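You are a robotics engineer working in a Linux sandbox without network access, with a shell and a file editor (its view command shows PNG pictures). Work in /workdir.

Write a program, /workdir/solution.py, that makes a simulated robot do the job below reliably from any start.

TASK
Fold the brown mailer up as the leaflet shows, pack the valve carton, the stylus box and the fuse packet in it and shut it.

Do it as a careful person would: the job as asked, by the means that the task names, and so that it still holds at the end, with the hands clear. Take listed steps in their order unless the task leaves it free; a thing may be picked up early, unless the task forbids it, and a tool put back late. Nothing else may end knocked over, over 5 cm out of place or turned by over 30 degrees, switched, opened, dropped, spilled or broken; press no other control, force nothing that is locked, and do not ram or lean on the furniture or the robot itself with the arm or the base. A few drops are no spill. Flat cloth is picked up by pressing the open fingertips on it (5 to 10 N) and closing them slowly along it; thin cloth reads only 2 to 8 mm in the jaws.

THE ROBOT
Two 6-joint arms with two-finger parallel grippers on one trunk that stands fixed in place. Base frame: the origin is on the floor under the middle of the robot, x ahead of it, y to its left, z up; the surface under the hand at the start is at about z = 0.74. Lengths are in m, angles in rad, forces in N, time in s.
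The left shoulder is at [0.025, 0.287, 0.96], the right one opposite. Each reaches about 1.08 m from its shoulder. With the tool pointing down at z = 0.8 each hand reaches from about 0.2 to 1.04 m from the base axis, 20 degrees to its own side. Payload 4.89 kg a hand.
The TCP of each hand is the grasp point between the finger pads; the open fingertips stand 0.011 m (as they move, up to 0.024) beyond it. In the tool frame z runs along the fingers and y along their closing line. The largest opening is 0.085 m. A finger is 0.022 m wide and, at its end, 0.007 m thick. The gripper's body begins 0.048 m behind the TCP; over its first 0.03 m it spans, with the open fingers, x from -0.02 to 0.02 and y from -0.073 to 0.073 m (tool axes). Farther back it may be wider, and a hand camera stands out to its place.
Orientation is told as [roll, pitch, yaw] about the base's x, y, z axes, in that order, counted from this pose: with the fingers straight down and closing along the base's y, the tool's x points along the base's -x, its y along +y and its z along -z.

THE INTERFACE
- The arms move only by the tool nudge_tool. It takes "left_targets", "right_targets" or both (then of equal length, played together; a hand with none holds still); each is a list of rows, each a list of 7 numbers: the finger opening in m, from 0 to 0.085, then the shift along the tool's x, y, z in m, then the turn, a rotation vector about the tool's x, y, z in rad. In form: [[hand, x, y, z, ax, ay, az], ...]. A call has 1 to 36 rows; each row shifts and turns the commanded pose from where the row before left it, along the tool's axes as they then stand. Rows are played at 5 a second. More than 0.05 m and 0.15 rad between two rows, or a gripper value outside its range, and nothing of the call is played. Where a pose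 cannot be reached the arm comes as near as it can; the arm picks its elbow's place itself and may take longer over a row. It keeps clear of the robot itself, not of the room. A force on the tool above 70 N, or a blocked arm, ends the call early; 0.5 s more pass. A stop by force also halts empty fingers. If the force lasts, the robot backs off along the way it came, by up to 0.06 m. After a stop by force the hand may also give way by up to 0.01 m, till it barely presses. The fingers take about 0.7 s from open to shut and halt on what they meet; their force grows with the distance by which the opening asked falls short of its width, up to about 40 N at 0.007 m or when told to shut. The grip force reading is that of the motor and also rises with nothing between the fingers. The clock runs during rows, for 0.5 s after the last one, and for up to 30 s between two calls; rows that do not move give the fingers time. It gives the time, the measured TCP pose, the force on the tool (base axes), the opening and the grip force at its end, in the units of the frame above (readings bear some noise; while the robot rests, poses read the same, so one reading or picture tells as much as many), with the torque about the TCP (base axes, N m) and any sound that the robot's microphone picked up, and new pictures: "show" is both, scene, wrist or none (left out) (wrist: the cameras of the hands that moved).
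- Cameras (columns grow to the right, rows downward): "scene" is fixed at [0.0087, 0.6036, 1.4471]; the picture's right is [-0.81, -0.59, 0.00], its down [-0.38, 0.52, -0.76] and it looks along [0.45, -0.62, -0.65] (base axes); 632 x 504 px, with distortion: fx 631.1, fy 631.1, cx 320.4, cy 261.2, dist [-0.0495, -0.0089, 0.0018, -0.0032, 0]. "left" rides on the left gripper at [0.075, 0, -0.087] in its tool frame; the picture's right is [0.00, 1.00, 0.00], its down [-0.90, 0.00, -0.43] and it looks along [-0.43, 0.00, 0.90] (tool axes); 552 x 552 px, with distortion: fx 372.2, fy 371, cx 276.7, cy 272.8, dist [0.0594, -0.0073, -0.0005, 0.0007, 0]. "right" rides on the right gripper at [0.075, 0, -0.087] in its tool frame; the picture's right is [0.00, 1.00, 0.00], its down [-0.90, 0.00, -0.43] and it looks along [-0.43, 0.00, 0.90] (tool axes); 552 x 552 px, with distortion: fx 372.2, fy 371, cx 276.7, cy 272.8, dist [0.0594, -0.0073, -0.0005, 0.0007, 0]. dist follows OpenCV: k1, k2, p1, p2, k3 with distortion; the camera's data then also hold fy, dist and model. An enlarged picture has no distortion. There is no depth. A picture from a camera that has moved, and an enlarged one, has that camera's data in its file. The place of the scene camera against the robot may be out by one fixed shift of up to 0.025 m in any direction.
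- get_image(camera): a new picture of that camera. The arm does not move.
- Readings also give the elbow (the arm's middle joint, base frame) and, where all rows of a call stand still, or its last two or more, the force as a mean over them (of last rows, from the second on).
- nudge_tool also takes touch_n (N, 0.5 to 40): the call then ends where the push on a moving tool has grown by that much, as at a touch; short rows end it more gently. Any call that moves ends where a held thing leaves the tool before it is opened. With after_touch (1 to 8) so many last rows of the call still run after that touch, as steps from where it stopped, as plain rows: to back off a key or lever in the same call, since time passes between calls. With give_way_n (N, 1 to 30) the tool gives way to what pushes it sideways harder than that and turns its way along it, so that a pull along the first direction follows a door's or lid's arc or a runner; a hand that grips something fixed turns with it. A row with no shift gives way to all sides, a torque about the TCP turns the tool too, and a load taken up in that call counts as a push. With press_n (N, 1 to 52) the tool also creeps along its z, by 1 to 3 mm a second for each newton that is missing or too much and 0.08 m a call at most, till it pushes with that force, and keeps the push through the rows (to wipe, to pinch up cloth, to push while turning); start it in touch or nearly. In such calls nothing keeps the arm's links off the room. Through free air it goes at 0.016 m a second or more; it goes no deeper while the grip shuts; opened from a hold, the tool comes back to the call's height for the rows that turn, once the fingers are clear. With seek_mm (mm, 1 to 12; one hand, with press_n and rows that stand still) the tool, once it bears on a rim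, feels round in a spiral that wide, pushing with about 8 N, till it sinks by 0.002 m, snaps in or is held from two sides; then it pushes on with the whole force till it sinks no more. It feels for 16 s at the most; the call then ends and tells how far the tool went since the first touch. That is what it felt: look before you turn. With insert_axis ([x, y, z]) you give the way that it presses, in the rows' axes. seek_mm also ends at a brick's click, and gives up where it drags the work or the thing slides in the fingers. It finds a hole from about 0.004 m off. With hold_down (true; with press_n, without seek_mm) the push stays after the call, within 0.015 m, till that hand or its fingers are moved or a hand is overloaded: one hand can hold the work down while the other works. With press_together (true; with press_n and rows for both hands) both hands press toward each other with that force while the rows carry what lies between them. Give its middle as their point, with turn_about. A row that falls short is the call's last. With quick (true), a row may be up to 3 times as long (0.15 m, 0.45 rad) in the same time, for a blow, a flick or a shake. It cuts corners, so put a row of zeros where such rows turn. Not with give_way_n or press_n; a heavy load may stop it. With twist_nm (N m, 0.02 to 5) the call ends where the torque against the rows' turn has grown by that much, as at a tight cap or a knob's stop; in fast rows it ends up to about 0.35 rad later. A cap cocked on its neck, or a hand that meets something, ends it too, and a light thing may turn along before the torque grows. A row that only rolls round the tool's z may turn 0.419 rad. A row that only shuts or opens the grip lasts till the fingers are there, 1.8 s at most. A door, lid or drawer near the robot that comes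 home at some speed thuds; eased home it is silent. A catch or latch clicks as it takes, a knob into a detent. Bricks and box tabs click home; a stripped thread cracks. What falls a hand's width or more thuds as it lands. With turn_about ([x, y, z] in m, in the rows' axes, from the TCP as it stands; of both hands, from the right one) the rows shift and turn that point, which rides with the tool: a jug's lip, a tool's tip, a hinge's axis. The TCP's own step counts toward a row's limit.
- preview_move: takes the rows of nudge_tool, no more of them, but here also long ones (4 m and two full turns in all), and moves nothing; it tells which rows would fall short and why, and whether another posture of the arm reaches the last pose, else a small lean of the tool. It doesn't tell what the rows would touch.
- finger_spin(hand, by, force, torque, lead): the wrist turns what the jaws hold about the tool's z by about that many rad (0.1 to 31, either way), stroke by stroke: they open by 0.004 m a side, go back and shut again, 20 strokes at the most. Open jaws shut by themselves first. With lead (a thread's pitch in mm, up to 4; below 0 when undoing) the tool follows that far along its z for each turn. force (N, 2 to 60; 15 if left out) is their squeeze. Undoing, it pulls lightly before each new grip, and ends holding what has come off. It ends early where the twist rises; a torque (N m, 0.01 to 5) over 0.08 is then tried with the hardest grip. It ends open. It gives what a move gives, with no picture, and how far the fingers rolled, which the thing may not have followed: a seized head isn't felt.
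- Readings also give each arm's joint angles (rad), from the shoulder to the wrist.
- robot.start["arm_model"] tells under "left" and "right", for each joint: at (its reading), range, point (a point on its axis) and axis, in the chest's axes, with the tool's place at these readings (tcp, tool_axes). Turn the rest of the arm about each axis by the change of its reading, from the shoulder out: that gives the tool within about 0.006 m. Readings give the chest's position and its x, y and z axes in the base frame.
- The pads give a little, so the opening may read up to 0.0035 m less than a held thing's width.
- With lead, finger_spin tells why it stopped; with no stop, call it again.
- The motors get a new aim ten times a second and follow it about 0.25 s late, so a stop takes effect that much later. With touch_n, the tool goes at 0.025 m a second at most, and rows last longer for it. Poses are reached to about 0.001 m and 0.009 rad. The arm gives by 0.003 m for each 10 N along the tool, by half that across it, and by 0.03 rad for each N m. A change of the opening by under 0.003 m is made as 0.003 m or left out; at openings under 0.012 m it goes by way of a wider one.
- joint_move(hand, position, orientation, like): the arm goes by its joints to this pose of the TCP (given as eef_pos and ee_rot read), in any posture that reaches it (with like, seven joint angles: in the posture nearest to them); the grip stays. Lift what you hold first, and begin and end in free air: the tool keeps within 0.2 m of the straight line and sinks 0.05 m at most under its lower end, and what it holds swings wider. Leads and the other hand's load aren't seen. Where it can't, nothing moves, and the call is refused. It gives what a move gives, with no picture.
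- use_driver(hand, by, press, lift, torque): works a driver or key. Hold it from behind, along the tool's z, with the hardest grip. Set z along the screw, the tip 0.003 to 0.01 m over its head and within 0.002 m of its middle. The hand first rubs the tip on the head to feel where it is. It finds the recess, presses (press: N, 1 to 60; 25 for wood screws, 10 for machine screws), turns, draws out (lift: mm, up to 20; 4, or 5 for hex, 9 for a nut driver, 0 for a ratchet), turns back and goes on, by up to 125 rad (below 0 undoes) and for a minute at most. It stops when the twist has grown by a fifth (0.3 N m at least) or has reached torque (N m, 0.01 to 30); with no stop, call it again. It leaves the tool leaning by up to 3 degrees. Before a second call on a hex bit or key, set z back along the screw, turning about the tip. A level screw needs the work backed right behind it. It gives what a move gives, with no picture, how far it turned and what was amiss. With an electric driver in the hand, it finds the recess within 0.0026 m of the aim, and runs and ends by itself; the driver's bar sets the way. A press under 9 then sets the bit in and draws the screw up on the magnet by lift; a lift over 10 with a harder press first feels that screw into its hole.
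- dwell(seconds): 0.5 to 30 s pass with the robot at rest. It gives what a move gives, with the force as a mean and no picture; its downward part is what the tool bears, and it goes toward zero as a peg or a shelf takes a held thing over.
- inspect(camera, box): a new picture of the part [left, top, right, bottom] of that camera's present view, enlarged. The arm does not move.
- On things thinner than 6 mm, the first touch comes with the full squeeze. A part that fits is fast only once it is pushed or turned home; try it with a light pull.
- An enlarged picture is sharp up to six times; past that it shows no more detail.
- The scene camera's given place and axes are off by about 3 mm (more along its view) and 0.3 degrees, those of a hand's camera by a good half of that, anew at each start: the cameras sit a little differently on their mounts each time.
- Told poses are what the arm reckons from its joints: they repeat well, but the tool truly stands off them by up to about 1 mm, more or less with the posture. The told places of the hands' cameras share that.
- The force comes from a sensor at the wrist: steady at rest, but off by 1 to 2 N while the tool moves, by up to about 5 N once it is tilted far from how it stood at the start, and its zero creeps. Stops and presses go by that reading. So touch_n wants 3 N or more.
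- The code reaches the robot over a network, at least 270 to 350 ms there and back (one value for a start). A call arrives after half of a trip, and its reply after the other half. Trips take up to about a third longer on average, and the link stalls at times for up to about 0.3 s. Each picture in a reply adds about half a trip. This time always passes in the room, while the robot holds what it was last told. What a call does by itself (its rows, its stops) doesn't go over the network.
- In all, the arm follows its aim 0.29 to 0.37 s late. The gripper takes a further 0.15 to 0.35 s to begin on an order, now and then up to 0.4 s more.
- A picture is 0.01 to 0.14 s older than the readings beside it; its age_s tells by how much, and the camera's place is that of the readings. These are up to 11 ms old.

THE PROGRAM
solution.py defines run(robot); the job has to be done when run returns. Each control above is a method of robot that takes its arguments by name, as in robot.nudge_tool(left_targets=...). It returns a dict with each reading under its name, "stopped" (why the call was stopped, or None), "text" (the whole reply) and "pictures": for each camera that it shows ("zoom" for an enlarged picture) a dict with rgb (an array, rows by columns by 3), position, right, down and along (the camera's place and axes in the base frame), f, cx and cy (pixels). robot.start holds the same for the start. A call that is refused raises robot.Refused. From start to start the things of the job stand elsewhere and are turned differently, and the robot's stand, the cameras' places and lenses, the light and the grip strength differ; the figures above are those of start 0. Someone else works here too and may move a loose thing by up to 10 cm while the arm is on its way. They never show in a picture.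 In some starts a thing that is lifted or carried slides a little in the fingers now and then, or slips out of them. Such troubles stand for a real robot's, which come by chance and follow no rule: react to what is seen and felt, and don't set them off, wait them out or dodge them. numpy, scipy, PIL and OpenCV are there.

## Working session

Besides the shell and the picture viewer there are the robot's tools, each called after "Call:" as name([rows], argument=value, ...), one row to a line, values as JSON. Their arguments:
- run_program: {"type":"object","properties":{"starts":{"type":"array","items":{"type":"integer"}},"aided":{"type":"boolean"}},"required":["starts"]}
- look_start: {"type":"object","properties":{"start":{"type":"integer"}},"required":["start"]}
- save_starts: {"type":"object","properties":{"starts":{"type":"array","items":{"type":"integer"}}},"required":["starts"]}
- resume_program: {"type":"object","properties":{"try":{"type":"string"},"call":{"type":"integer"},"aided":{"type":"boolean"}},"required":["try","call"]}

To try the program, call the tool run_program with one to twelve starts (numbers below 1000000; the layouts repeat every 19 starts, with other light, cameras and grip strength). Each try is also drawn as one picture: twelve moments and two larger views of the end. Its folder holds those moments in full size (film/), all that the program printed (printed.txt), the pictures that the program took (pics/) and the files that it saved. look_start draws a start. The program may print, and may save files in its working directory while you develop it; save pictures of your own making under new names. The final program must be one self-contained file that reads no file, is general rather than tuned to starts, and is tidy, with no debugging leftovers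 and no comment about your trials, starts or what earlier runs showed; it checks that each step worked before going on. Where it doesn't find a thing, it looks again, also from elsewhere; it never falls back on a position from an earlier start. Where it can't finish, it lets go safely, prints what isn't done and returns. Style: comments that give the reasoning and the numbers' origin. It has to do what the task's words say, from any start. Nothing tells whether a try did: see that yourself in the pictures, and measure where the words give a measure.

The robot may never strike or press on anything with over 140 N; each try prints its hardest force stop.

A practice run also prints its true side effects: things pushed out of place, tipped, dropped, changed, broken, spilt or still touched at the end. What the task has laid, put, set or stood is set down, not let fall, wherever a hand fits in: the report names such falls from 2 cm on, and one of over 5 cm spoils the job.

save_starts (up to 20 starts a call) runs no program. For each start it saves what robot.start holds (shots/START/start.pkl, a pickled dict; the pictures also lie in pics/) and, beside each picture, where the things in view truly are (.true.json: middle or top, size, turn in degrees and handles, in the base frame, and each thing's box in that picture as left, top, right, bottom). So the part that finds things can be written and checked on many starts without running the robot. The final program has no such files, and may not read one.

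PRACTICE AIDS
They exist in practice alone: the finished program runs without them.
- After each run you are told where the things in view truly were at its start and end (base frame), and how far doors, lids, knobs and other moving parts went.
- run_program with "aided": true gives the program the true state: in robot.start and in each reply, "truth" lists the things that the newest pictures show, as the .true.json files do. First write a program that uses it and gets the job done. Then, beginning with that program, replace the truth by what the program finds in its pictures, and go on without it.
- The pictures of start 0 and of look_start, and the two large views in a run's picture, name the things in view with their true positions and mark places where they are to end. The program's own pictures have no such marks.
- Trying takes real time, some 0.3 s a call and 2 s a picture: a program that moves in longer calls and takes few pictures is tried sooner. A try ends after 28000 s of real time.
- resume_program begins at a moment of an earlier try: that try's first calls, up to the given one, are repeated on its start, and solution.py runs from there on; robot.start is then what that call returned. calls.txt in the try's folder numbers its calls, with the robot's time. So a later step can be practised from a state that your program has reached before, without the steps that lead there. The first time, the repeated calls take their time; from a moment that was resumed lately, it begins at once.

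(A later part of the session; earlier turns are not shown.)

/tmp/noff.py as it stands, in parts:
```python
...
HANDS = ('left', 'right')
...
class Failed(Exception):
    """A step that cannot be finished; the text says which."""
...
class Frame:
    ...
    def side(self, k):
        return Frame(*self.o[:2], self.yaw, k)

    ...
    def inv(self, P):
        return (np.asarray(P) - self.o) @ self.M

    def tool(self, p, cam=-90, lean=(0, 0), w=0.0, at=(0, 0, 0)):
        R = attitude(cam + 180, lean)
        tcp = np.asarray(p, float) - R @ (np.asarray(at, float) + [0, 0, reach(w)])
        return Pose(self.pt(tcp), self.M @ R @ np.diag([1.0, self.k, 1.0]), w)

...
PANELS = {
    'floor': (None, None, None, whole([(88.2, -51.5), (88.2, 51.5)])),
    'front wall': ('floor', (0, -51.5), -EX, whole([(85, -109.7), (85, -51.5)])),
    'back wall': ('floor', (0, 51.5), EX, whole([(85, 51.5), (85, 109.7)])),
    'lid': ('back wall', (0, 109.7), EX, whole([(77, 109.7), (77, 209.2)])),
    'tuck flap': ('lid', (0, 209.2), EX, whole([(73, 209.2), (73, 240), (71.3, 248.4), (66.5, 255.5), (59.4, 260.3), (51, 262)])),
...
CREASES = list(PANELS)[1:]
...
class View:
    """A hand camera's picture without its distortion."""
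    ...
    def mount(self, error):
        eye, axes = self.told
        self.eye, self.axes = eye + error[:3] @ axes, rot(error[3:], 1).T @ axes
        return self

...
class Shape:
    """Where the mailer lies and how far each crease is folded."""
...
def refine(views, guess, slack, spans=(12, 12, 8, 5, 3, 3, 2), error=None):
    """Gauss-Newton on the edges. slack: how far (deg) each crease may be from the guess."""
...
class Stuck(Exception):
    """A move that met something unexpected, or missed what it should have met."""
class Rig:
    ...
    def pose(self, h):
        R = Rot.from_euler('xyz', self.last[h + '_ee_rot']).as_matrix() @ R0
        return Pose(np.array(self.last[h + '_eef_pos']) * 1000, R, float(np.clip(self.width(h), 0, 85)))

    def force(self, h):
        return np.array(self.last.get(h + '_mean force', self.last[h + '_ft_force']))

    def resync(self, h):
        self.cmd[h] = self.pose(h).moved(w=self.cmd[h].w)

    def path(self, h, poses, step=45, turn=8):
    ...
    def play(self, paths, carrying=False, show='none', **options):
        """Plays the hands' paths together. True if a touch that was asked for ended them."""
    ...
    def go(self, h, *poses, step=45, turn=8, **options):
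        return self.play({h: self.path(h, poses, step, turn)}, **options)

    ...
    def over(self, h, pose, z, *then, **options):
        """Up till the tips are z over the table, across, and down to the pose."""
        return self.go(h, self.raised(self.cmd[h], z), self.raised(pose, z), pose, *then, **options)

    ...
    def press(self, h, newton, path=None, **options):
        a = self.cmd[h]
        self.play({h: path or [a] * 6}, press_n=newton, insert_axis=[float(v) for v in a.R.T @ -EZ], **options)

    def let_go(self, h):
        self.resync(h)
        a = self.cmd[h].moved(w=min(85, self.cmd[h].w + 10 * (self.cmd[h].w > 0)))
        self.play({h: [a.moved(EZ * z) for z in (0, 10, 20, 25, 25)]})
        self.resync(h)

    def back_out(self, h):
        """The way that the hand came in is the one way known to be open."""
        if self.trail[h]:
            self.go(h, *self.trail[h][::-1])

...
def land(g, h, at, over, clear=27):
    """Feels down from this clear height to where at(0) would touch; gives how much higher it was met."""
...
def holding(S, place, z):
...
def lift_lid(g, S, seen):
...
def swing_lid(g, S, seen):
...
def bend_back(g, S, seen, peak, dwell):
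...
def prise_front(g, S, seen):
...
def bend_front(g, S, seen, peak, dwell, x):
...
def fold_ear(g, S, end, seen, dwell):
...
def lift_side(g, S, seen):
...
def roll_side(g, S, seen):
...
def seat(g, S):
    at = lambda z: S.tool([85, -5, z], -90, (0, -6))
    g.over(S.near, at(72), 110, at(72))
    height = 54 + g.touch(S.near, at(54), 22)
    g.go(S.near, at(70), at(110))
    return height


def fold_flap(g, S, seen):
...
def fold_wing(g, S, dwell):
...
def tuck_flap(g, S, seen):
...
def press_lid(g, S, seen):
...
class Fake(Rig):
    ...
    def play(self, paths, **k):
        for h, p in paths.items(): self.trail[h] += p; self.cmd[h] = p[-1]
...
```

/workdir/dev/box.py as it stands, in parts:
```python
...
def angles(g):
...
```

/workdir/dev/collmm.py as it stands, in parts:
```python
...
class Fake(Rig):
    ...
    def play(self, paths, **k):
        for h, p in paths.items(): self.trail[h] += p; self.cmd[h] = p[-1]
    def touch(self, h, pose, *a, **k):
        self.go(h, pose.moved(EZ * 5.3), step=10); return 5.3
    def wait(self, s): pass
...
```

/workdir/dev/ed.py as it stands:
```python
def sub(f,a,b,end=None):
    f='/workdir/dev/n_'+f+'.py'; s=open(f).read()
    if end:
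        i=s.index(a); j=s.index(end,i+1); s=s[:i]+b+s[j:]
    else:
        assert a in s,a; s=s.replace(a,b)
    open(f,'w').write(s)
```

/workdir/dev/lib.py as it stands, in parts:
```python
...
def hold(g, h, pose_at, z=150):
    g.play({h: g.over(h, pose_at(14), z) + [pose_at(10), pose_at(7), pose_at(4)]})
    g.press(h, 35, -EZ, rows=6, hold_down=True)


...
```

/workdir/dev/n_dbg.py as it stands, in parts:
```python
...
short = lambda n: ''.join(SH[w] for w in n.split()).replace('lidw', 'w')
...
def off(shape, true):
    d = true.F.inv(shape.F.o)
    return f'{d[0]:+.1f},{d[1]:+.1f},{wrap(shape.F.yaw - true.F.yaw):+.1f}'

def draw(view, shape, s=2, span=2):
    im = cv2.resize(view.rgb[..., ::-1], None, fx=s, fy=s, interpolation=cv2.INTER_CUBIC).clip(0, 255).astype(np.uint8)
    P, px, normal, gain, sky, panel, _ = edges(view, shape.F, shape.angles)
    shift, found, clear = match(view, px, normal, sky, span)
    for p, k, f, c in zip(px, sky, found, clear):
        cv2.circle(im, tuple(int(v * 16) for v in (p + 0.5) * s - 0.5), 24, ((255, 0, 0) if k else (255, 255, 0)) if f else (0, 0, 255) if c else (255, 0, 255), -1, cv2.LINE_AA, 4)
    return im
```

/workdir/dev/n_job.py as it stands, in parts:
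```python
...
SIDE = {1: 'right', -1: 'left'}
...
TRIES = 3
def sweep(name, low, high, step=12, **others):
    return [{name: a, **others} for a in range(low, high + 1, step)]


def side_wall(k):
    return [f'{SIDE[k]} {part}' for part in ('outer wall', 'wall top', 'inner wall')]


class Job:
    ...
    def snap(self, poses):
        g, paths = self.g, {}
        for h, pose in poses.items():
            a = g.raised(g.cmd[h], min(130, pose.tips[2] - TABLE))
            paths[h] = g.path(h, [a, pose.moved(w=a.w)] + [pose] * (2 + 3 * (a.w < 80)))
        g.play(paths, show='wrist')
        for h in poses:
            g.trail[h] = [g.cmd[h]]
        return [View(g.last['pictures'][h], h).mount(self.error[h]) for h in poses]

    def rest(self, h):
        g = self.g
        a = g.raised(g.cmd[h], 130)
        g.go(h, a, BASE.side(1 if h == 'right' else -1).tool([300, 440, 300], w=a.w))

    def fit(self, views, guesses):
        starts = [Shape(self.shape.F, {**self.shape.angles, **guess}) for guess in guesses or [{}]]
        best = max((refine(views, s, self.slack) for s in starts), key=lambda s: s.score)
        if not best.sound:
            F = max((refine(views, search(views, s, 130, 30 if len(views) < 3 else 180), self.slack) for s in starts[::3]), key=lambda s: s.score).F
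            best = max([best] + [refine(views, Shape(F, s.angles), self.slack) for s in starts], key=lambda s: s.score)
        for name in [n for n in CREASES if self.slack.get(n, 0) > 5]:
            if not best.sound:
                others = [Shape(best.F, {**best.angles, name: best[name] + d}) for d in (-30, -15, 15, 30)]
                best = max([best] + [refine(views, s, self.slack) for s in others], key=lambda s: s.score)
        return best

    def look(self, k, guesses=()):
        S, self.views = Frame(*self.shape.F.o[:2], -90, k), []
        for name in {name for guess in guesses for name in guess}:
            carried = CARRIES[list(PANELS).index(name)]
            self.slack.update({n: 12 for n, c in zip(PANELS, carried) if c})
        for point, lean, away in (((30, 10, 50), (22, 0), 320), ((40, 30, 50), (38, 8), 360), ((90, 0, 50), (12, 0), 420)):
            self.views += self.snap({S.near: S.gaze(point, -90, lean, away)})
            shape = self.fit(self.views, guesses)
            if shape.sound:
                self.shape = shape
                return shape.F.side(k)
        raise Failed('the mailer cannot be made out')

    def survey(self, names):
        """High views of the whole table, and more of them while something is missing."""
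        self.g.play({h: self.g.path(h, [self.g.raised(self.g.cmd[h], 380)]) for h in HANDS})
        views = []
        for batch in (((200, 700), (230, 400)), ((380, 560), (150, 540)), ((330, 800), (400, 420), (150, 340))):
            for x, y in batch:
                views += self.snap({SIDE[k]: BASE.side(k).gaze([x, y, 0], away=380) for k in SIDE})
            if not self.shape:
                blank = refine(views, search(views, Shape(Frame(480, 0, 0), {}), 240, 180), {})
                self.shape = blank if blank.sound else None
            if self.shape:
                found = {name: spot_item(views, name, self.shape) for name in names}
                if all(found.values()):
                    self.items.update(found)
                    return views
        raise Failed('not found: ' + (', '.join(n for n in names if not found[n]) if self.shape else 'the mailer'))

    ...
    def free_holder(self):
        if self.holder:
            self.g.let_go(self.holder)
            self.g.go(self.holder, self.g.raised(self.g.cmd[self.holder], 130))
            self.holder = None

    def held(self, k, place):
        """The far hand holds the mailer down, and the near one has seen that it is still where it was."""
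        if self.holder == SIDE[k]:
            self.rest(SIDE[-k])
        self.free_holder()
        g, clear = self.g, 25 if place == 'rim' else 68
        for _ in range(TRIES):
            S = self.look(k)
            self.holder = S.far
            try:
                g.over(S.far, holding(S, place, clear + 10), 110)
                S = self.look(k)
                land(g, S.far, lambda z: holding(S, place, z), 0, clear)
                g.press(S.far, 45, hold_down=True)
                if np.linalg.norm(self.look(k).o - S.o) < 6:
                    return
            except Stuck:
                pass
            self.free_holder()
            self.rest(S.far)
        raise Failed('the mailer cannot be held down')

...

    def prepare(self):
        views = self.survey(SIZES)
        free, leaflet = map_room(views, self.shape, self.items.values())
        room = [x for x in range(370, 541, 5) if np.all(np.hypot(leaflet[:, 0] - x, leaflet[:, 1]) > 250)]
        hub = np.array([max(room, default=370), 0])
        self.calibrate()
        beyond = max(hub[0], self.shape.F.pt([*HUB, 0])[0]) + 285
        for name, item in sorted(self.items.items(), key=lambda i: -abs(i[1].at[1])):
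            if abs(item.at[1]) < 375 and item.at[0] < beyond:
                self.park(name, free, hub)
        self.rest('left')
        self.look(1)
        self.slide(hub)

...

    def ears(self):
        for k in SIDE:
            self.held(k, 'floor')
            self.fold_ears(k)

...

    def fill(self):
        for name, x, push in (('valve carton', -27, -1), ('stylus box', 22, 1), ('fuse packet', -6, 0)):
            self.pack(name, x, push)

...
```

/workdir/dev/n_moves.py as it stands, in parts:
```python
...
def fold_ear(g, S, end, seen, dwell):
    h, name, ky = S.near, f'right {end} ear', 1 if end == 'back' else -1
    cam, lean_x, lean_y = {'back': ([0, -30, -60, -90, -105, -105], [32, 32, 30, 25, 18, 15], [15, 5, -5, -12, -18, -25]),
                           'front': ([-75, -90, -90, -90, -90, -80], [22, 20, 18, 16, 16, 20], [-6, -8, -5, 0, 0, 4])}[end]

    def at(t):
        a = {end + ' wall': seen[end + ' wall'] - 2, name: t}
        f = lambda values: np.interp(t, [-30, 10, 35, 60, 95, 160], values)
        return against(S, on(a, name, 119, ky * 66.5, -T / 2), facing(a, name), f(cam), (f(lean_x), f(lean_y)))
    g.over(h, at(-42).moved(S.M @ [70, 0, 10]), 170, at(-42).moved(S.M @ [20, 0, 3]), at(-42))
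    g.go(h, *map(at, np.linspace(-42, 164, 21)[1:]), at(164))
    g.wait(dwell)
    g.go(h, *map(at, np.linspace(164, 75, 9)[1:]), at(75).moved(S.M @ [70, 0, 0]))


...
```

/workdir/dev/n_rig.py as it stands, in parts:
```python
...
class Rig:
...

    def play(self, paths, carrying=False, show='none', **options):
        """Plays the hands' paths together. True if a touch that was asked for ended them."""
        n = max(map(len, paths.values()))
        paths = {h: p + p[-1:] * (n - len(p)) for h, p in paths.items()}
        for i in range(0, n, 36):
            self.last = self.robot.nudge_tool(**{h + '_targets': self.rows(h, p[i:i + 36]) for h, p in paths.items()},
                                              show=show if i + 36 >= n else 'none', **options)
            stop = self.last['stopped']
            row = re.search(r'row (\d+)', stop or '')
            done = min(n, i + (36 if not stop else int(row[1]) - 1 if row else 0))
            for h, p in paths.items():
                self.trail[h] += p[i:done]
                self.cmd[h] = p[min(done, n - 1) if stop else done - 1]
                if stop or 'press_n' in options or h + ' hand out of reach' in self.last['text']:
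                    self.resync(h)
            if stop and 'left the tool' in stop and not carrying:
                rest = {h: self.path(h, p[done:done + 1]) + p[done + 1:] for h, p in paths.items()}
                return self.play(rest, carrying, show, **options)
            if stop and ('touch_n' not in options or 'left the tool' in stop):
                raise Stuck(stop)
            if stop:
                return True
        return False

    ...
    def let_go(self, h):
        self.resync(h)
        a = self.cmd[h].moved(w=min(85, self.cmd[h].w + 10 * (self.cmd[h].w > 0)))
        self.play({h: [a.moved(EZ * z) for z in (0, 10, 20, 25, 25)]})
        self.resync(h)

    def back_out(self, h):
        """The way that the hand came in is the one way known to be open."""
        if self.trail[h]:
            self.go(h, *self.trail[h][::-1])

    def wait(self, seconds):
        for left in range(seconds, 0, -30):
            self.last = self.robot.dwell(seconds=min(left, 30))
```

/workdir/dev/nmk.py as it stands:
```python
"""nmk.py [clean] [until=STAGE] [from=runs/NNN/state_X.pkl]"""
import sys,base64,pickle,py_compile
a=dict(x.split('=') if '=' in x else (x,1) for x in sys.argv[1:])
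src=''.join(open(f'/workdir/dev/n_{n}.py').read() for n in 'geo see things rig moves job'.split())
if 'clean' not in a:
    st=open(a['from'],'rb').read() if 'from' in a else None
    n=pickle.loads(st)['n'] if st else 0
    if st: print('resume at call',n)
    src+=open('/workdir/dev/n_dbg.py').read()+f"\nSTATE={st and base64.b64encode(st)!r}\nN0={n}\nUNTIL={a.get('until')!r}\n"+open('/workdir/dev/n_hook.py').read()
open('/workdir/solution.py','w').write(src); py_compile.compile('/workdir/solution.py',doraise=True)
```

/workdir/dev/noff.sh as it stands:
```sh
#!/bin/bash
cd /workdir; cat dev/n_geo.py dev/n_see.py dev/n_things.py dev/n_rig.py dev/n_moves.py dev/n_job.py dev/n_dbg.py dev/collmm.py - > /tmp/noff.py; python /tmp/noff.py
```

```bash
cd /workdir; python - <<'E'
import sys; sys.path.insert(0,'/workdir/dev'); from ed import sub
sub('moves', "[-6, -8, -5, 0, 0, 4]", "[-6, -8, -5, -3, -3, 4]")
sub('rig', "def play(self, paths, carrying=False, show='none', **options):", "def play(self, paths, carrying=False, roughly=False, show='none', **options):")
sub('rig', """            for h, p in paths.items():
                self.trail[h] += p[i:done]
""", """            short = False
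            for h, p in paths.items():
                self.trail[h] += p[i:done]
""")
sub('rig', """                if stop or 'press_n' in options or h + ' hand out of reach' in self.last['text']:
                    self.resync(h)
""", """                beyond = h + ' hand out of reach' in self.last['text']
                short |= beyond and np.linalg.norm(self.pose(h).p - self.cmd[h].p) > 5
                if stop or beyond or 'press_n' in options:
                    self.resync(h)
            if short and not stop and not roughly:
                raise Stuck('a place is out of reach')
""")
sub('rig', "return self.play(rest, carrying, show, **options)", "return self.play(rest, carrying, roughly, show, **options)")
sub('rig', """        if self.trail[h]:
            self.go(h, *self.trail[h][::-1])
""", """        try:
            if self.trail[h]:
                self.go(h, *self.trail[h][::-1], roughly=True)
        except Stuck:
            self.let_go(h)
""")
sub('rig', "for z in (0, 10, 20, 25, 25)]})", "for z in (0, 10, 20, 25, 25)]}, roughly=True)")
sub('job', "g.play(paths, show='wrist')", "g.play(paths, roughly=True, show='wrist')")
sub('job', "tool([300, 440, 300], w=a.w))", "tool([300, 440, 300], w=a.w), roughly=True)")
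sub('job', "380)]) for h in HANDS})", "380)]) for h in HANDS}, roughly=True)")
sub('job', "for name in [n for n in CREASES if self.slack.get(n, 0) > 5]:", "for name in sorted(self.slack, key=self.slack.get, reverse=True):")
sub('job', """        for name in {name for guess in guesses for name in guess}:
""", """        self.slack = dict.fromkeys(self.slack, 2.5)
        for name in {name for guess in guesses for name in guess}:
""")
sub('job', "            self.slack.update({n: 12 for n, c in zip(PANELS, carried) if c})", "            self.slack.update({n: 12 for n, c in zip(PANELS, carried) if c})")
sub('job', "    def held(self, k, place):", '''    def hold(self, k, place):
        """The far hand holds the mailer down, and the near one has seen that it is still where it was."""
        g, S, clear = self.g, self.shape.F.side(k), 25 if place == 'rim' else 68
        if self.holder == S.far and g.force(S.far)[2] > 20 and np.linalg.norm(g.pose(S.far).p - holding(S, place, 0).p) < 12:
            return
        self.free_holder()
        for _ in range(TRIES):
            if S.inv(g.cmd[S.far].p)[0] > -100:
                self.rest(S.far)
            S = self.look(k)
            self.holder = S.far
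            try:
                g.over(S.far, holding(S, place, clear + 10), 110)
                S = self.look(k)
                land(g, S.far, lambda z: holding(S, place, z), 0, clear)
                g.press(S.far, 45, hold_down=True)
                if np.linalg.norm(self.look(k).o - S.o) < 6:
                    return
            except Stuck:
                pass
            self.free_holder()
        raise Failed('the mailer cannot be held down')

    def step(self, k, place, what, move, guesses, done):
        """Repeats the move, with a look after each go, till the mailer's shape shows that it worked."""
        for attempt in range(TRIES):
            if done(self.shape):
                return
            self.hold(k, place)
            S = self.shape.F.side(k)
            try:
                move(S, attempt)
            except Stuck:
                self.g.back_out(S.near)
            self.look(k, guesses)
        if not done(self.shape):
            raise Failed(what)

    def raise_back(self):
        g, wall = self.g, 'back wall'
        self.step(1, 'flat floor', 'the lid is not lifted', lambda S, n: lift_lid(g, S, self.shape),
                  sweep(wall, 0, 48, 8), lambda s: s[wall] > 22)
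        self.step(1, 'side panel', 'the back wall is not raised', lambda S, n: swing_lid(g, S, self.shape),
                  sweep(wall, 30, 94, 8), lambda s: s[wall] > 60)
        self.step(1, 'side panel', 'the back wall does not stay up', lambda S, n: bend_back(g, S, self.shape, 157 + 2 * n, 60),
                  sweep(wall, 66, 98, 8), lambda s: s[wall] > 84)

    def raise_front(self):
        g, wall = self.g, 'front wall'
        self.step(1, 'front of floor', 'the front wall is not lifted', lambda S, n: prise_front(g, S, self.shape),
                  sweep(wall, 0, 48), lambda s: s[wall] > 19)
        self.step(1, 'side panel', 'the front wall does not stay up', lambda S, n: bend_front(g, S, self.shape, 152 + 2 * n, 60, -45),
                  sweep(wall, 24, 108), lambda s: s[wall] > 83)

    def ears(self):
        for k in SIDE:
            for end in ('back', 'front'):
                ear = f'{SIDE[k]} {end} ear'
                self.step(k, 'floor', f'the {ear} is not folded in', lambda S, n: fold_ear(self.g, S, end, self.shape, 2 + 10 * n),
                          sweep(ear, -15, 120, 15), lambda s: s[ear] > 72)

    def sides(self):
        for k in (-1, 1):
            self.fold_side(k)
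        self.free_holder()

    def fold_side(self, k):
        g, (outer, top, inner) = self.g, side_wall(k)
        self.step(k, 'floor', 'the back wall does not stay up', lambda S, n: bend_back(g, S, self.shape, 96 + 2 * n, 10 * n),
                  (), lambda s: s['back wall'] > 82)
        self.step(k, 'floor', 'the front wall does not stay up', lambda S, n: bend_front(g, S, self.shape, 96 + 2 * n, 10 * n, 53),
                  (), lambda s: s['front wall'] > 82)
        self.step(k, 'floor', f'the {SIDE[k]} side is not lifted', lambda S, n: lift_side(g, S, self.shape),
                  sweep(outer, 0, 48), lambda s: s[outer] > 30)

        def roll(S, n):
            roll_side(g, S, self.shape)
            seat(g, S)
        self.step(k, 'floor', f'the {SIDE[k]} side is not rolled in', roll,
                  [dict(zip(side_wall(k), a)) for a in ((90, 88, 92), (40, 0, 0), (45, 50, 50), (45, 20, 70), (70, 60, 70), (90, 60, 110))],
                  lambda s: s[outer] > 82 and s[top] + s[inner] > 165)
        self.shape.angles.update({outer: 90, top: 88, inner: 92})
        for name in side_wall(k) + [f'{SIDE[k]} back ear', f'{SIDE[k]} front ear']:
            del self.slack[name]

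    def shut(self):
        g = self.g
        self.step(1, 'rim', 'the tuck flap is not folded', lambda S, n: fold_flap(g, S, self.shape),
                  sweep('tuck flap', 0, 84), lambda s: s['tuck flap'] > 42)
        for k in SIDE:
            wing = SIDE[k] + ' lid wing'
            self.step(k, 'rim', f'the {wing} is not folded', lambda S, n: fold_wing(g, S, 10 * n),
                      sweep(wing, -15, 120, 15), lambda s: s[wing] > 80)
        lids = [{'lid': a, 'tuck flap': b} for a, b in ((0, 55), (20, 60), (35, 62), (50, 62), (56, 100), (66, 100), (78, 96), (92, 90))]
        self.step(-1, 'rim', 'the flap is not tucked in', lambda S, n: tuck_flap(g, S, self.shape),
                  lids, lambda s: s['lid'] > 52 and s['tuck flap'] > 85)
        self.step(-1, 'rim', 'the lid is not shut', lambda S, n: press_lid(g, S, self.shape),
                  lids, lambda s: s['lid'] + s['back wall'] > 174)

''', "    def prepare(self):")
sub('job', "    def ears(self):\n        for k in SIDE:\n            self.held(k", "", "    def fill(self):")
E
grep -n "def " dev/n_job.py; sed -n '/def free_holder/,/def hold/p' dev/n_job.py
```

```text
8:def sweep(name, low, high, step=12, **others):
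12:def side_wall(k):
17:    def __init__(self, robot):
24:    def snap(self, poses):
34:    def rest(self, h):
39:    def fit(self, views, guesses):
51:    def look(self, k, guesses=()):
65:    def survey(self, names):
82:    def calibrate(self):
95:    def pick(self, name, lean):
128:    def carry(self, h, width, *poses):
133:    def release(self, h, width):
139:    def park(self, name, free, hub):
161:    def pack(self, name, x, push):
183:    def stow(self, name, h, width, push):
206:    def slide(self, hub):
236:    def free_holder(self):
242:    def hold(self, k, place):
265:    def step(self, k, place, what, move, guesses, done):
280:    def raise_back(self):
289:    def raise_front(self):
296:    def ears(self):
303:    def sides(self):
308:    def fold_side(self, k):
317:        def roll(S, n):
327:    def shut(self):
341:    def prepare(self):
355:    def move_out(self):
360:    def fill(self):
364:    def clear(self):
373:def run(robot):
    def free_holder(self):
        if self.holder:
            self.g.let_go(self.holder)
            self.g.go(self.holder, self.g.raised(self.g.cmd[self.holder], 130))
            self.holder = None

    def hold(self, k, place):
```

```bash
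cd /workdir; python - <<'E'
import sys; sys.path.insert(0,'/workdir/dev'); from ed import sub
sub('job', """        self.shape.angles.update({outer: 90, top: 88, inner: 92})
        for name in side_wall(k) + [f'{SIDE[k]} back ear', f'{SIDE[k]} front ear']:
            del self.slack[name]
""", """        locked = {outer: 90, top: 88, inner: 92, f'{SIDE[k]} back ear': 90, f'{SIDE[k]} front ear': 90}
        self.shape.angles.update(locked)
        self.slack = {name: slack for name, slack in self.slack.items() if name not in locked}
""")
sub('job', "(), lambda s: s['back wall'] > 82)", "sweep('back wall', 74, 90, 8), lambda s: s['back wall'] > 82)")
sub('job', "(), lambda s: s['front wall'] > 82)", "sweep('front wall', 74, 90, 8), lambda s: s['front wall'] > 82)")
E
python dev/nmk.py from=runs/045_start21/state_raise_front.pkl
```

```text
resume at call 94
```

Call:
resume_program(try="045_start21", call=94, aided=true)

```text
start 21: the program ran to its end; ended at 1346 s after 324 calls; force stops 1, the hardest at 70 N; side effects: none; picture: runs/050_start21/film.png
truly, at the start (base frame, m): brown mailer middle [0.479, -0.013, 0.741], turned -82.0 degrees; valve carton middle [0.555, 0.313, 0.752], turned 87.0 degrees; brown mailer inside top [0.483, -0.012, 0.743], turned -82.0 degrees; stylus box middle [0.491, -0.282, 0.749], turned 95.0 degrees; fuse packet middle [0.405, -0.304, 0.748], turned -68.0 degrees; brown mailer left back ear middle [0.542, 0.105, 0.741], turned to 0.0 degrees (shut 90.0, open 0.0); brown mailer left lid wing middle [0.623, 0.108, 0.741], turned to 0.0 degrees (shut 90.0, open 0.0); brown mailer right inner wall middle [0.506, -0.192, 0.741], turned to -0.0 degrees (shut 90.0, open 0.0); brown mailer left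 outer wall middle [0.462, 0.103, 0.741], turned to -0.0 degrees (shut 90.0, open 0.0); brown mailer left wall top middle [0.457, 0.135, 0.741], turned to -0.0 degrees (shut 90.0, open 0.0); brown mailer left inner wall middle [0.453, 0.166, 0.741], turned to -0.0 degrees (shut 90.0, open 0.0); brown mailer back wall middle [0.559, -0.001, 0.741], turned to -0.0 degrees (shut 90.0, open 0.0); brown mailer right wall top middle [0.501, -0.161, 0.741], turned to -0.0 degrees (shut 90.0, open 0.0); brown mailer lid middle [0.637, 0.011, 0.741], turned to -0.0 degrees (shut 90.0, open 0.0); brown mailer left front ear middle [0.385, 0.082, 0.741], turned to -0.0 degrees (shut 90.0, open 0.0); brown mailer right back ear middle [0.573, -0.107, 0.741], turned to 0.0 degrees (shut 90.0, open 0.0)
truly, at the end (base frame, m): brown mailer middle [0.488, -0.003, 0.741], turned -87.0 degrees; valve carton middle [0.493, 0.05, 0.755], turned 3.0 degrees; brown mailer inside top [0.492, -0.003, 0.743], turned -87.0 degrees; stylus box middle [0.492, -0.053, 0.752], turned -178.0 degrees; fuse packet middle [0.49, 0.002, 0.751], turned 3.0 degrees; brown mailer left lid wing middle [0.485, 0.073, 0.821], turned to 91.3 degrees (shut 90.0, open 0.0); brown mailer right lid wing middle [0.493, -0.08, 0.821], turned to 91.7 degrees (shut 90.0, open 0.0); brown mailer left wall top middle [0.483, 0.082, 0.799], turned to 91.2 degrees (shut 90.0, open 0.0); brown mailer right wall top middle [0.493, -0.088, 0.799], turned to 92.4 degrees (shut 90.0, open 0.0); brown mailer tuck flap middle [0.446, -0.006, 0.865], turned to 60.9 degrees (shut 90.0, open 0.0); brown mailer left outer wall middle [0.483, 0.085, 0.771], turned to 89.5 degrees (shut 90.0, open 0.0); brown mailer right outer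 wall middle [0.493, -0.092, 0.771], turned to 89.5 degrees (shut 90.0, open 0.0); brown mailer right inner wall middle [0.493, -0.085, 0.771], turned to 86.9 degrees (shut 90.0, open 0.0); brown mailer lid middle [0.505, -0.002, 0.836], turned to 43.4 degrees (shut 90.0, open 0.0); brown mailer front wall middle [0.437, -0.006, 0.77], turned to 90.7 degrees (shut 90.0, open 0.0); brown mailer back wall middle [0.539, 0.0, 0.771], turned to 90.4 degrees (shut 90.0, open 0.0)
truly, parts that move: brown mailer left back ear turns from 90 (shut) to 0 (open) degrees: 0 at the start, -13.3 to 162 on the way, 89.4 at the end; brown mailer left lid wing turns from 90 (shut) to 0 (open) degrees: 0 at the start, -1.4 to 172 on the way, 91.3 at the end; brown mailer right inner wall turns from 90 (shut) to 0 (open) degrees: -0 at the start, -0 to 109.5 on the way, 86.9 at the end; brown mailer left outer wall turns from 90 (shut) to 0 (open) degrees: -0 at the start, -0.1 to 90.5 on the way, 89.5 at the end; brown mailer left wall top turns from 90 (shut) to 0 (open) degrees: -0 at the start, -1.3 to 91.7 on the way, 91.2 at the end; brown mailer left inner wall turns from 90 (shut) to 0 (open) degrees: -0 at the start, -0 to 104.7 on the way, 88.1 at the end; brown mailer back wall turns from 90 (shut) to 0 (open) degrees: -0 at the start, -0 to 92.7 on the way, 90.4 at the end; brown mailer right wall top turns from 90 (shut) to 0 (open) degrees: -0 at the start, -0 to 98.5 on the way, 92.4 at the end
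Not done: 414 the flap is not tucked in
```

```bash
cd /workdir; cat runs/050_start21/log.txt
```

```text
[94] == raise_front t=348 [466.  -3. -89.]
[95]             r err +0.5,+1.5,+0.3 314/26
[97] -           r err +0.6,+1.6,+0.3 259/37
[101] land        r err +0.7,+1.4,+0.4 260/33
[105] STOP stopped in row 6 (left hand): the force on the tool passed its limit at 70 N (the readings are from after the 
[105] STUCK preload stopped in row 6 (left hand): the force on the too
[105] STUCK prise_front stopped in row 6 (left hand): the force on the too
[107] prise_front r err +0.7,+1.4,+0.3 257/27 f=2(0) moved -0,6,0
[111] -           r err +0.1,+1.1,+0.5 311/19
[113] -           r err +0.7,+1.6,+0.3 263/24
[117] land        r err +0.5,+1.4,+0.3 253/31
[122]   preload 5.8 [ -1. -16.   8.]
[126] prise_front r err +0.4,+1.2,+0.4 255/27 f=23(23)
[130] -           r err +0.5,+1.0,+0.5 309/16
[132] -           r err +0.7,+1.4,+0.2 306/19
[136] land        r err +0.4,+1.5,+0.2 295/27
[143] bend_front  r err +0.4,+1.4,+0.3 393/45 f=89(88) moved -0,6,2
[143] == ears t=552 [479.  -2. -87.]
[146] -           r err +0.2,+1.2,+0.3 405/40
[148] -           r err +0.4,+1.6,+0.3 310/38
[153] land        r err +0.3,+1.0,+0.4 286/55
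[158] fold_ear    r err +0.2,+1.1,+0.4 330/49 b=75(76) Rbe=95(93)
[163] fold_ear    r err +0.6,+0.5,+0.6 339/39 f=88(84) Rfe=90(87)
[166] -           l err +0.1,-4.1,-0.7 395/57 moved -1,-5,-1
[168] -           l err +0.1,-4.3,-0.9 347/82 f=88(84) Lfe=-19(-13)
[172] land        l err -0.0,-4.5,-1.0 340/69 f=88(84) Lfe=-19(-13)
[177] fold_ear    l err -0.4,-4.1,-0.9 363/80 f=88(84) Lfe=-19(-13) Lbe=96(92)
[182] fold_ear    l err -0.8,-6.4,-1.5 345/81 f=87(81) Lfe=98(92)
[182] == sides t=690 [473.  -2. -89.]
[187] bend_back   l err -0.9,-6.5,-1.6 343/90 f=87(81) b=85(89) Lfe=98(92) Lbe=97(92) Rw=-4(1)
[195] lift_side   l err -1.5,-6.3,-1.5 336/99 f=87(81) Lfe=98(92) Lbe=97(92) Lout=42(36) Rw=-4(1)
[205]   (left tool) ['left']
[212]   SOUND heard: click
[213]   seat 60.7 
[214] seat        l err -0.4,-3.0,+0.1 328/71 Lfe=98(89) Lbe=97(89) Lout=89(90) Ltop=49(88) Lin=101(92) moved 1,4,1
[231]   seat 60.9 
[232] seat        l err -0.6,-2.7,+0.0 344/58 Lfe=99(89) Lbe=97(89) Lout=91(90) Ltop=58(90) Lin=106(89)
[249]   seat 61.1 
[250] seat        l err -0.5,-2.7,+0.1 358/50 Lfe=100(89) Lbe=97(89) Lout=90(90) Ltop=58(92) Lin=108(88)
[253] -           r err +0.3,+0.9,+0.2 400/22 f=89 Lin=92(88)
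[255] -           r err +0.6,+1.3,+0.2 339/31 Lin=92(88)
[259] land        r err +0.6,+1.2,+0.2 325/25 Lin=92(88)
[267] lift_side   r err +1.1,+1.1,+0.4 330/34 Lin=92(88) Rout=35(37)
[283]   SOUND heard: click
[284]   seat 61.5 
[285] seat        r err +0.7,+0.6,+0.3 267/34 Lin=92(88) Rbe=97(89) Rout=90(90) Rtop=59 Rin=105(88)
[302]   seat 61.6 
[303] seat        r err +0.6,+0.7,+0.2 282/62 Lin=92(88) Rbe=97(89) Rout=90(90) Rtop=56 Rin=110(87)
[305] == fill t=1002 [482.  -4. -87.]
[318] -           l err +1.0,-1.6,+0.1 406/23 Lin=92(88) Rtop=88(92)
[318]   packed valve [-28.   7.] (array([-26.,   9.,  15.]), 1, 0)
[324] -           l err +0.5,-2.0,+0.0 409/20 Lin=92(88) Rtop=88(92)
[324]   packed valve [-55.   6.] (array([-53.,   9.,  15.]), 0, 0)
[337] -           r err -0.2,+1.1,+0.1 363/32 Rtop=88(92) Rin=92(87)
[337]   packed stylu [25. -0.] (array([24., -0., 12.]), 0, 0)
[343] -           r err -0.3,+1.2,+0.0 342/32 Rtop=88(92) Rin=92(87)
[343]   packed stylu [50. -0.] (array([51., -1., 12.]), -1, 0)
[356] -           r err -0.2,+1.0,+0.1 347/30 Rtop=88(92) Rin=92(87)
[356]   packed fuse  [-4.  2.] (array([-5.,  2., 11.]), 0, 0)
[356] == shut t=1158 [482.  -3. -87.]
[357] -           r err -0.1,+1.0,+0.0 330/32 Rtop=88(92) Rin=92(87)
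[359] -           r err +0.3,+0.9,+0.1 342/41 Lin=92(88) Rtop=88(92) Rin=92(87)
[363] land        r err +0.6,+1.1,+0.2 328/51 Lin=92(88) Rtop=88(92) Rin=92(87)
[370] fold_flap   r err -0.0,+0.9,-0.0 368/53 tuck=61(55) Lin=92(88) Rtop=88(92) Rin=92(87)
[374] fold_wing   r err +0.3,+1.1,-0.0 413/63 tuck=61(55) Lin=92(88) Rtop=88(92) Rw=94(92)
[377] -           l err +1.1,-1.1,+0.2 448/23 Lin=92(88) Rtop=88(92) Rin=92(87) moved 1,-4,1
[379] -           l err +0.8,-2.0,+0.4 439/34 Rtop=88(92) Rin=92(87)
[383] land        l err +0.6,-2.1,+0.4 422/51 Rtop=88(92) Rin=92(87)
[387] fold_wing   l err +0.3,-1.6,+0.4 457/54 tuck=59(55) Lw=95(91) Rtop=88(92) Rin=92(87)
[396] tuck_flap   l err -0.0,-1.8,+0.5 367/80 lid=32(27) tuck=55(61) Rtop=88(92) Rin=92(87) Rw=96(92)
[405] tuck_flap   l err -0.3,-2.0,+0.3 288/28 lid=42(41) tuck=57(61) Rtop=88(92) Rin=92(87) Rw=109(92)
[414] tuck_flap   l err +0.1,-2.0,+0.2 281/27 lid=45(43) tuck=57(61) Rtop=88(92) Rin=92(87) Rw=122(92)
[414] FAILED the flap is not tucked in
```

```bash
cd /workdir; grep "^\[\(38[7-9]\|39[0-9]\|40[0-5]\)\]" runs/050_start21/trace.txt | sed 's/Lout=[0-9]* //;s/Rout=[0-9]* //;s/Ltop=[0-9]* //;s/Rtop=[0-9]* //;s/Rin=[0-9]* //;s/Lin=[0-9]* //'; grep "^\[\(9[89]\|10[0-7]\|11[5-9]\|12[0-3]\|15[3-8]\)\]" runs/050_start21/trace.txt; head -16 runs/050_start21/stop_105.txt | grep "force\|moment" | cut -c1-200; grep -n "def close\|def tuck" -A26 dev/lib.py | head -60; grep -v "^truly" runs/041*/printed.txt | cut -c1-200 | tail -14
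```

```text
[387] fold_wing l [-155   -2  357] F[0 0 0] w85 Lw=91 Rbe=91 Rfe=90 Rw=92 b=89 f=90 tuck=55 |+0.7,-3.1,+0.1
[388] tuck_flap l [-13  43 224] F[1 0 1] w0 Lw=91 Rbe=91 Rfe=90 Rw=92 b=89 f=90 tuck=55 |+0.3,-1.7,+0.5
[389] tuck_flap l [-13 -43 156] F[0 0 2] w0 Lw=91 Rbe=91 Rfe=90 Rw=92 f=90 lid=27 tuck=83 |+0.6,-2.0,+0.2
[390] tuck_flap l [-13 -59 131] F[ 1 -1  2] w0 Lw=91 Rbe=91 Rfe=90 Rw=92 f=90 lid=40 tuck=90 |+0.6,-2.0,+0.2
[391] tuck_flap l [-13 -59 118] F[ 0 -2  3] w0 Lw=91 Rbe=91 Rfe=90 Rw=92 f=90 lid=44 tuck=102 |+0.5,-2.4,+0.5
[392] tuck_flap l [-13 -61 108] F[ 0 -3  3] w0 Lw=91 Rbe=91 Rfe=90 Rw=92 f=90 lid=49 tuck=106 |+0.5,-2.4,+0.5
[393] tuck_flap l [-13 -65  96] F[-1 -2  2] w0 Lw=91 Rbe=91 Rfe=90 Rw=92 f=90 lid=54 tuck=106 |+0.4,-2.4,+0.6
[394] tuck_flap l [-13 -68  87] F[ 0 -1  1] w0 Lfe=89 Lw=91 Rbe=91 Rfe=90 Rw=92 f=90 lid=55 tuck=105 |+0.3,-2.8,+0.6
[395] tuck_flap l [-13 -92 161] F[0 0 0] w0 Lw=91 Rbe=91 Rfe=90 Rw=92 b=91 f=90 lid=27 tuck=61 |+0.3,-2.7,+0.6
[396] tuck_flap l [-155   -1  358] F[0 0 0] w85 Lw=91 Rbe=91 Rfe=90 Rw=92 b=91 f=90 lid=27 tuck=61 |+0.3,-2.9,+0.5
[397] tuck_flap l [-13  44 224] F[0 0 0] w0 Lw=91 Rbe=91 Rfe=90 Rw=92 b=91 f=90 lid=27 tuck=61 |-0.0,-1.8,+0.5
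[398] tuck_flap l [-13 -43 155] F[0 0 0] w0 Lw=91 Rbe=91 Rfe=90 Rw=92 f=90 lid=40 tuck=61 |+0.3,-1.9,+0.3
[399] tuck_flap l [-14 -59 130] F[ 1 -1  1] w0 Lw=91 Rbe=91 Rfe=90 Rw=92 f=90 lid=52 tuck=69 |+0.2,-2.3,+0.6
[400] tuck_flap l [-14 -59 118] F[-1 -4  3] w0 Lw=91 Rbe=91 Rfe=90 Rw=92 f=90 lid=57 tuck=90 |+0.2,-2.3,+0.6
[401] tuck_flap l [-14 -61 108] F[-1 -6  3] w0 Lw=91 Rbe=91 Rfe=90 Rw=92 f=90 lid=63 tuck=95 |+0.1,-2.7,+0.8
[402] tuck_flap l [-14 -65  97] F[ 0 -5  3] w0 Lw=91 Rbe=91 Rfe=90 Rw=92 f=90 lid=70 tuck=89 |+0.1,-2.8,+0.6
[403] tuck_flap l [-13 -69  88] F[-2 -3  2] w0 Lfe=89 Lw=91 Rbe=91 Rfe=90 Rw=92 f=91 lid=75 tuck=85 |+0.1,-3.1,+0.8
[404] tuck_flap l [-13 -91 161] F[ 0  0 -1] w0 Lw=91 Rbe=91 Rfe=90 Rw=92 b=90 f=91 lid=41 tuck=61 |-0.0,-3.1,+0.8
[405] tuck_flap l [-155   -1  357] F[1 0 0] w85 Lw=91 Rbe=91 Rfe=90 Rw=92 b=90 f=91 lid=41 tuck=61 |+0.1,-3.1,+0.7
[98] land l [-35 -21  97] F[ 0 -1  0] w0 Lbe=-13 Rbe=-13 b=88 |+0.6,+1.6,+0.3
[99] land l [-36 -21  28] F[ 1 -1  1] w0 Lbe=-13 b=88 |+0.6,+1.6,+0.3
[100] land l [-36 -21  27] F[-1 -8 46] w0 Lbe=-13 b=88 |+0.6,+1.6,+0.4
[101] land r [154 -17 356] F[0 0 2] w85 Lbe=-13 b=88 |+0.6,+1.5,+0.4
[102] prise_front r [ 108 -119  173] F[0 0 2] w0 Lbe=-13 b=88 |+0.6,+1.3,+0.4
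[103] prise_front r [ -22 -127   51] F[0 0 1] w0 Lbe=-13 b=88 |+0.6,+1.3,+0.4
[104] prise_front r [ -22 -127   25] F[1 0 1] w0 Lbe=-13 b=88 |+0.6,+1.2,+0.4
[105] prise_front r [ -19 -120   25] F[0 0 0] w0 Lbe=-13 b=87 |+1.2,-2.0,-0.1
[106] prise_front r [153 -15 357] F[0 0 1] w85 Lbe=-13 b=87 |+0.8,-4.3,+0.0
[107] prise_front r [153 -15 357] F[1 0 1] w85 Lbe=-13 b=87 |+0.8,-4.3,+0.0
[115] land l [-35 -22  28] F[ 0 -1  1] w0 Lbe=-13 b=87 |+0.6,+1.5,+0.3
[116] land l [-36 -22  28] F[-1 -9 45] w0 Lbe=-13 b=87 |+0.5,+1.4,+0.3
[117] land r [152 -17 357] F[1 0 1] w85 Lbe=-13 b=87 |+0.5,+1.3,+0.3
[118] prise_front r [ 108 -120  175] F[0 1 1] w0 Lbe=-13 b=87 |+0.4,+1.4,+0.3
[119] prise_front r [ -22 -128   52] F[0 0 1] w0 Lbe=-13 b=87 |+0.4,+1.4,+0.3
[120] prise_front r [ -21 -130   25] F[1 1 1] w0 Lbe=-13 b=87 |+0.4,+1.4,+0.4
[121] prise_front r [ -20 -121   25] F[ -1 -19   8] w0 Lbe=-13 b=87 |+0.4,+0.3,+0.3
[122] prise_front r [ -20 -120   25] F[ -1 -16   8] w0 Lbe=-13 b=87 |+0.4,-0.1,+0.2
[123] prise_front r [-20 -98  71] F[  4 -13  12] w0 Lbe=-13 b=87 f=53 |+0.4,-0.5,+0.3
[153] land r [153 -20 355] F[1 0 2] w85 Lbe=-13 Lfe=-13 Rbe=-13 Rfe=-13 b=86 f=88 |+0.1,+1.5,+0.2
[154] fold_ear r [111  96  30] F[1 1 1] w0 Lbe=-13 Lfe=-13 Rbe=-13 b=86 f=88 |+0.4,+1.0,+0.5
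[155] fold_ear r [61 25 39] F[ 2 -2  1] w0 Lbe=-13 Lfe=-13 Rbe=164 Rfe=-13 b=76 f=88 |+0.1,+0.9,+0.4
[157] fold_ear r [185  21  40] F[ 1 -1  1] w0 Lbe=-13 Lfe=-13 Rbe=93 Rfe=-13 b=76 f=88 |+0.0,+0.6,+0.5
[158] fold_ear r [153 -20 356] F[0 0 1] w85 Lbe=-13 Lfe=-13 Rbe=93 Rfe=-13 b=76 f=88 |-0.1,+0.3,+0.5
left_ft_force: [-0.9, 0.8, 4.1]
left_mean force: [-4.41, 5.69, 47.89]
left_moment: [0.05, -0.1, 0.05]
left_finger_force: 29.2
right_ft_force: [-0.1, -0.3, 0.5]
right_mean force: [-13.43, -0.8, 1.69]
right_moment: [0.03, -0.02, 0.02]
286:def close_lid(g, S):
287-    h = S.near
288-    def at(L, phi, s, out=0):
289-        a = {'back wall': 88, 'lid': L, 'tuck flap': phi}
290-        n = -placed(a)['tuck flap'][0][:, 2]
291-        lean = (12, -np.interp(L + phi, [70, 170], [0, 32]))
292-        V = TIP[:4] @ attitude(90, lean).T
293-        return S.tool(on(a, 'tuck flap', 15, 209.2 + s, -T / 2 - out) - V[np.argmin(V @ n)], -90, lean)
294-    g.play({h: g.over(h, at(0, 50, 44, 12), 230)})
295-    for ks in (((0, 53, 44), (5, 65, 44), (10, 76, 44), (15, 82, 36), (30, 88, 35)), ((45, 92, 33),), ((50, 104, 32),), ((55, 110, 32),), ((62, 108, 32),), ((68, 104, 30),)):
296-        g.go(h, *[at(*k) for k in ks], at(*ks[-1]), step=8); repf(g, str(ks[-1]), h, 'b f lid tuck Rw Lw')
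297-    g.go(h, at(68, 104, 30, 25), at(68, 104, 30, 25).moved(EZ * 70), step=8, show='both'); rep(g, 'in')
298-    def top(L, out=0):
299-        return S.tool(on({'back wall': 88, 'lid': L}, 'lid', 0, 109.7 + 85, -T / 2 - out), -90, (12, 0), at=(11, 0, 0))
300-    g.go(h, top(58, 15))
301-    for L in (70, 78, 86, 92, 95):
302-        g.go(h, top(L), top(L), step=5); repf(g, f'lid {L}', h, 'b f lid tuck Rw Lw')
303-    g.go(h, top(85), top(85).moved(EZ * 100), step=8, show='both'); rep(g, 'shut')
[60] (45, 92, 33) f=90 lid=47 tuck=84 Rw=92 Lw=92 F [ 0.2 -3.3  4.1] w 0
[61] (50, 104, 32) f=90 lid=54 tuck=98 Rw=92 Lw=92 F [-0.6 -5.5  5. ] w 0
[62] (55, 110, 32) f=90 lid=60 tuck=105 Rw=92 Lw=92 F [-0.5 -6.4  4.4] w 0
[63] (62, 108, 32) f=90 lid=67 tuck=102 Rw=92 Lw=92 F [ 1.8 -5.3  3.7] w 0
[64] (68, 104, 30) f=90 lid=69 tuck=102 Rw=92 Lw=92 F [ 1.3 -3.8  2.9] w 0
[65] in: Lfe=89 Ltop=91 Lw=92 Rfe=90 Rin=85 Rout=90 Rtop=94 Rw=92 b=89 f=89 lid=68 tuck=102
[67] lid 70 b=90 f=89 lid=67 tuck=103 Rw=92 Lw=92 F [-1.3  0.1  2.4] w 0
[68] lid 78 b=90 f=89 lid=75 tuck=100 Rw=92 Lw=92 F [-0.4 -0.2  1.7] w 0
[69] lid 86 b=91 f=89 lid=83 tuck=96 Rw=92 Lw=92 F [-0.3 -0.3  1.4] w 0
[70] lid 92 b=91 f=89 lid=89 tuck=90 Rw=92 Lw=92 F [ 0.5 -0.2  1.9] w 0
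[71] lid 95 b=91 f=89 lid=92 tuck=88 Rw=92 Lw=92 F [ 0.9 -3.2  4.6] w 0
[72] shut: Lfe=89 Lin=88 Ltop=91 Lw=92 Rfe=90 Rin=85 Rout=90 Rtop=94 Rw=92 b=91 f=89 lid=92 tuck=88
SHORT right 13 73 []
[74] end: Lfe=89 Lin=88 Ltop=91 Lw=92 Rfe=90 Rin=85 Rout=90 Rtop=94 Rw=92 b=91 f=89 lid=92 tuck=88
```

```bash
cd /workdir; cat >> dev/n_dbg.py <<'E'

def load(run):
    L = pickle.load(open(f'/workdir/runs/{run}/fits.pkl', 'rb'))
    for e in L:
        e['mk'] = lambda e=e: [View({**p, 'rgb': cv2.imdecode(p['rgb'], 1)}, h).mount(err) for p, h, err in e['views']]
    return L
E
dev/noff.sh <<'E'
L={e['n']:e for e in load('050_start21')}
ims=[]
for n in (166,182,214):
    e=L[n]; v=e['mk'](); f=Shape(Frame(*e['fit'][0]),e['fit'][1]); t=Shape(Frame(*e['true'][0]),e['true'][1])
    r=refine(v,t,e['slack']); print(n,off(r,t),r.found.sum(),r.missed.sum(),{short(k):(round(r[k]),round(t[k]),round(f[k])) for k in CREASES if abs(r[k]-t[k])>2 or abs(f[k]-t[k])>2})
    if n!=166: ims+= [draw(v[0],f)[100:900,100:1000],draw(v[0],r)[100:900,100:1000]]
cv2.imwrite('/tmp/a.png',np.vstack([np.hstack(ims[:2]),np.hstack(ims[2:])]))
E
```

```text
166 +0.2,-1.8,-0.2 334.0 13.0 {'f': (81, 84, 88), 'b': (75, 76, 73), 'Lfe': (-14, -13, -16), 'Rfe': (85, 87, 90), 'Rbe': (89, 93, 92)}
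182 +0.3,-2.1,-0.2 304.0 42.0 {'f': (79, 81, 87), 'b': (75, 75, 71), 'lid': (0, 0, 3), 'Lfe': (96, 92, 98), 'Lbe': (95, 92, 96), 'Lw': (0, 0, 4), 'Rfe': (87, 87, 90), 'Rbe': (93, 93, 91), 'Rw': (2, 1, -3)}
214 -0.4,-2.7,+0.1 388.0 101.0 {'f': (92, 89, 86), 'Lfe': (85, 89, 98), 'Lbe': (84, 89, 97), 'Lout': (83, 90, 89), 'Ltop': (93, 88, 49), 'Lin': (94, 92, 101), 'Rfe': (87, 87, 90), 'Rbe': (93, 93, 97)}
```

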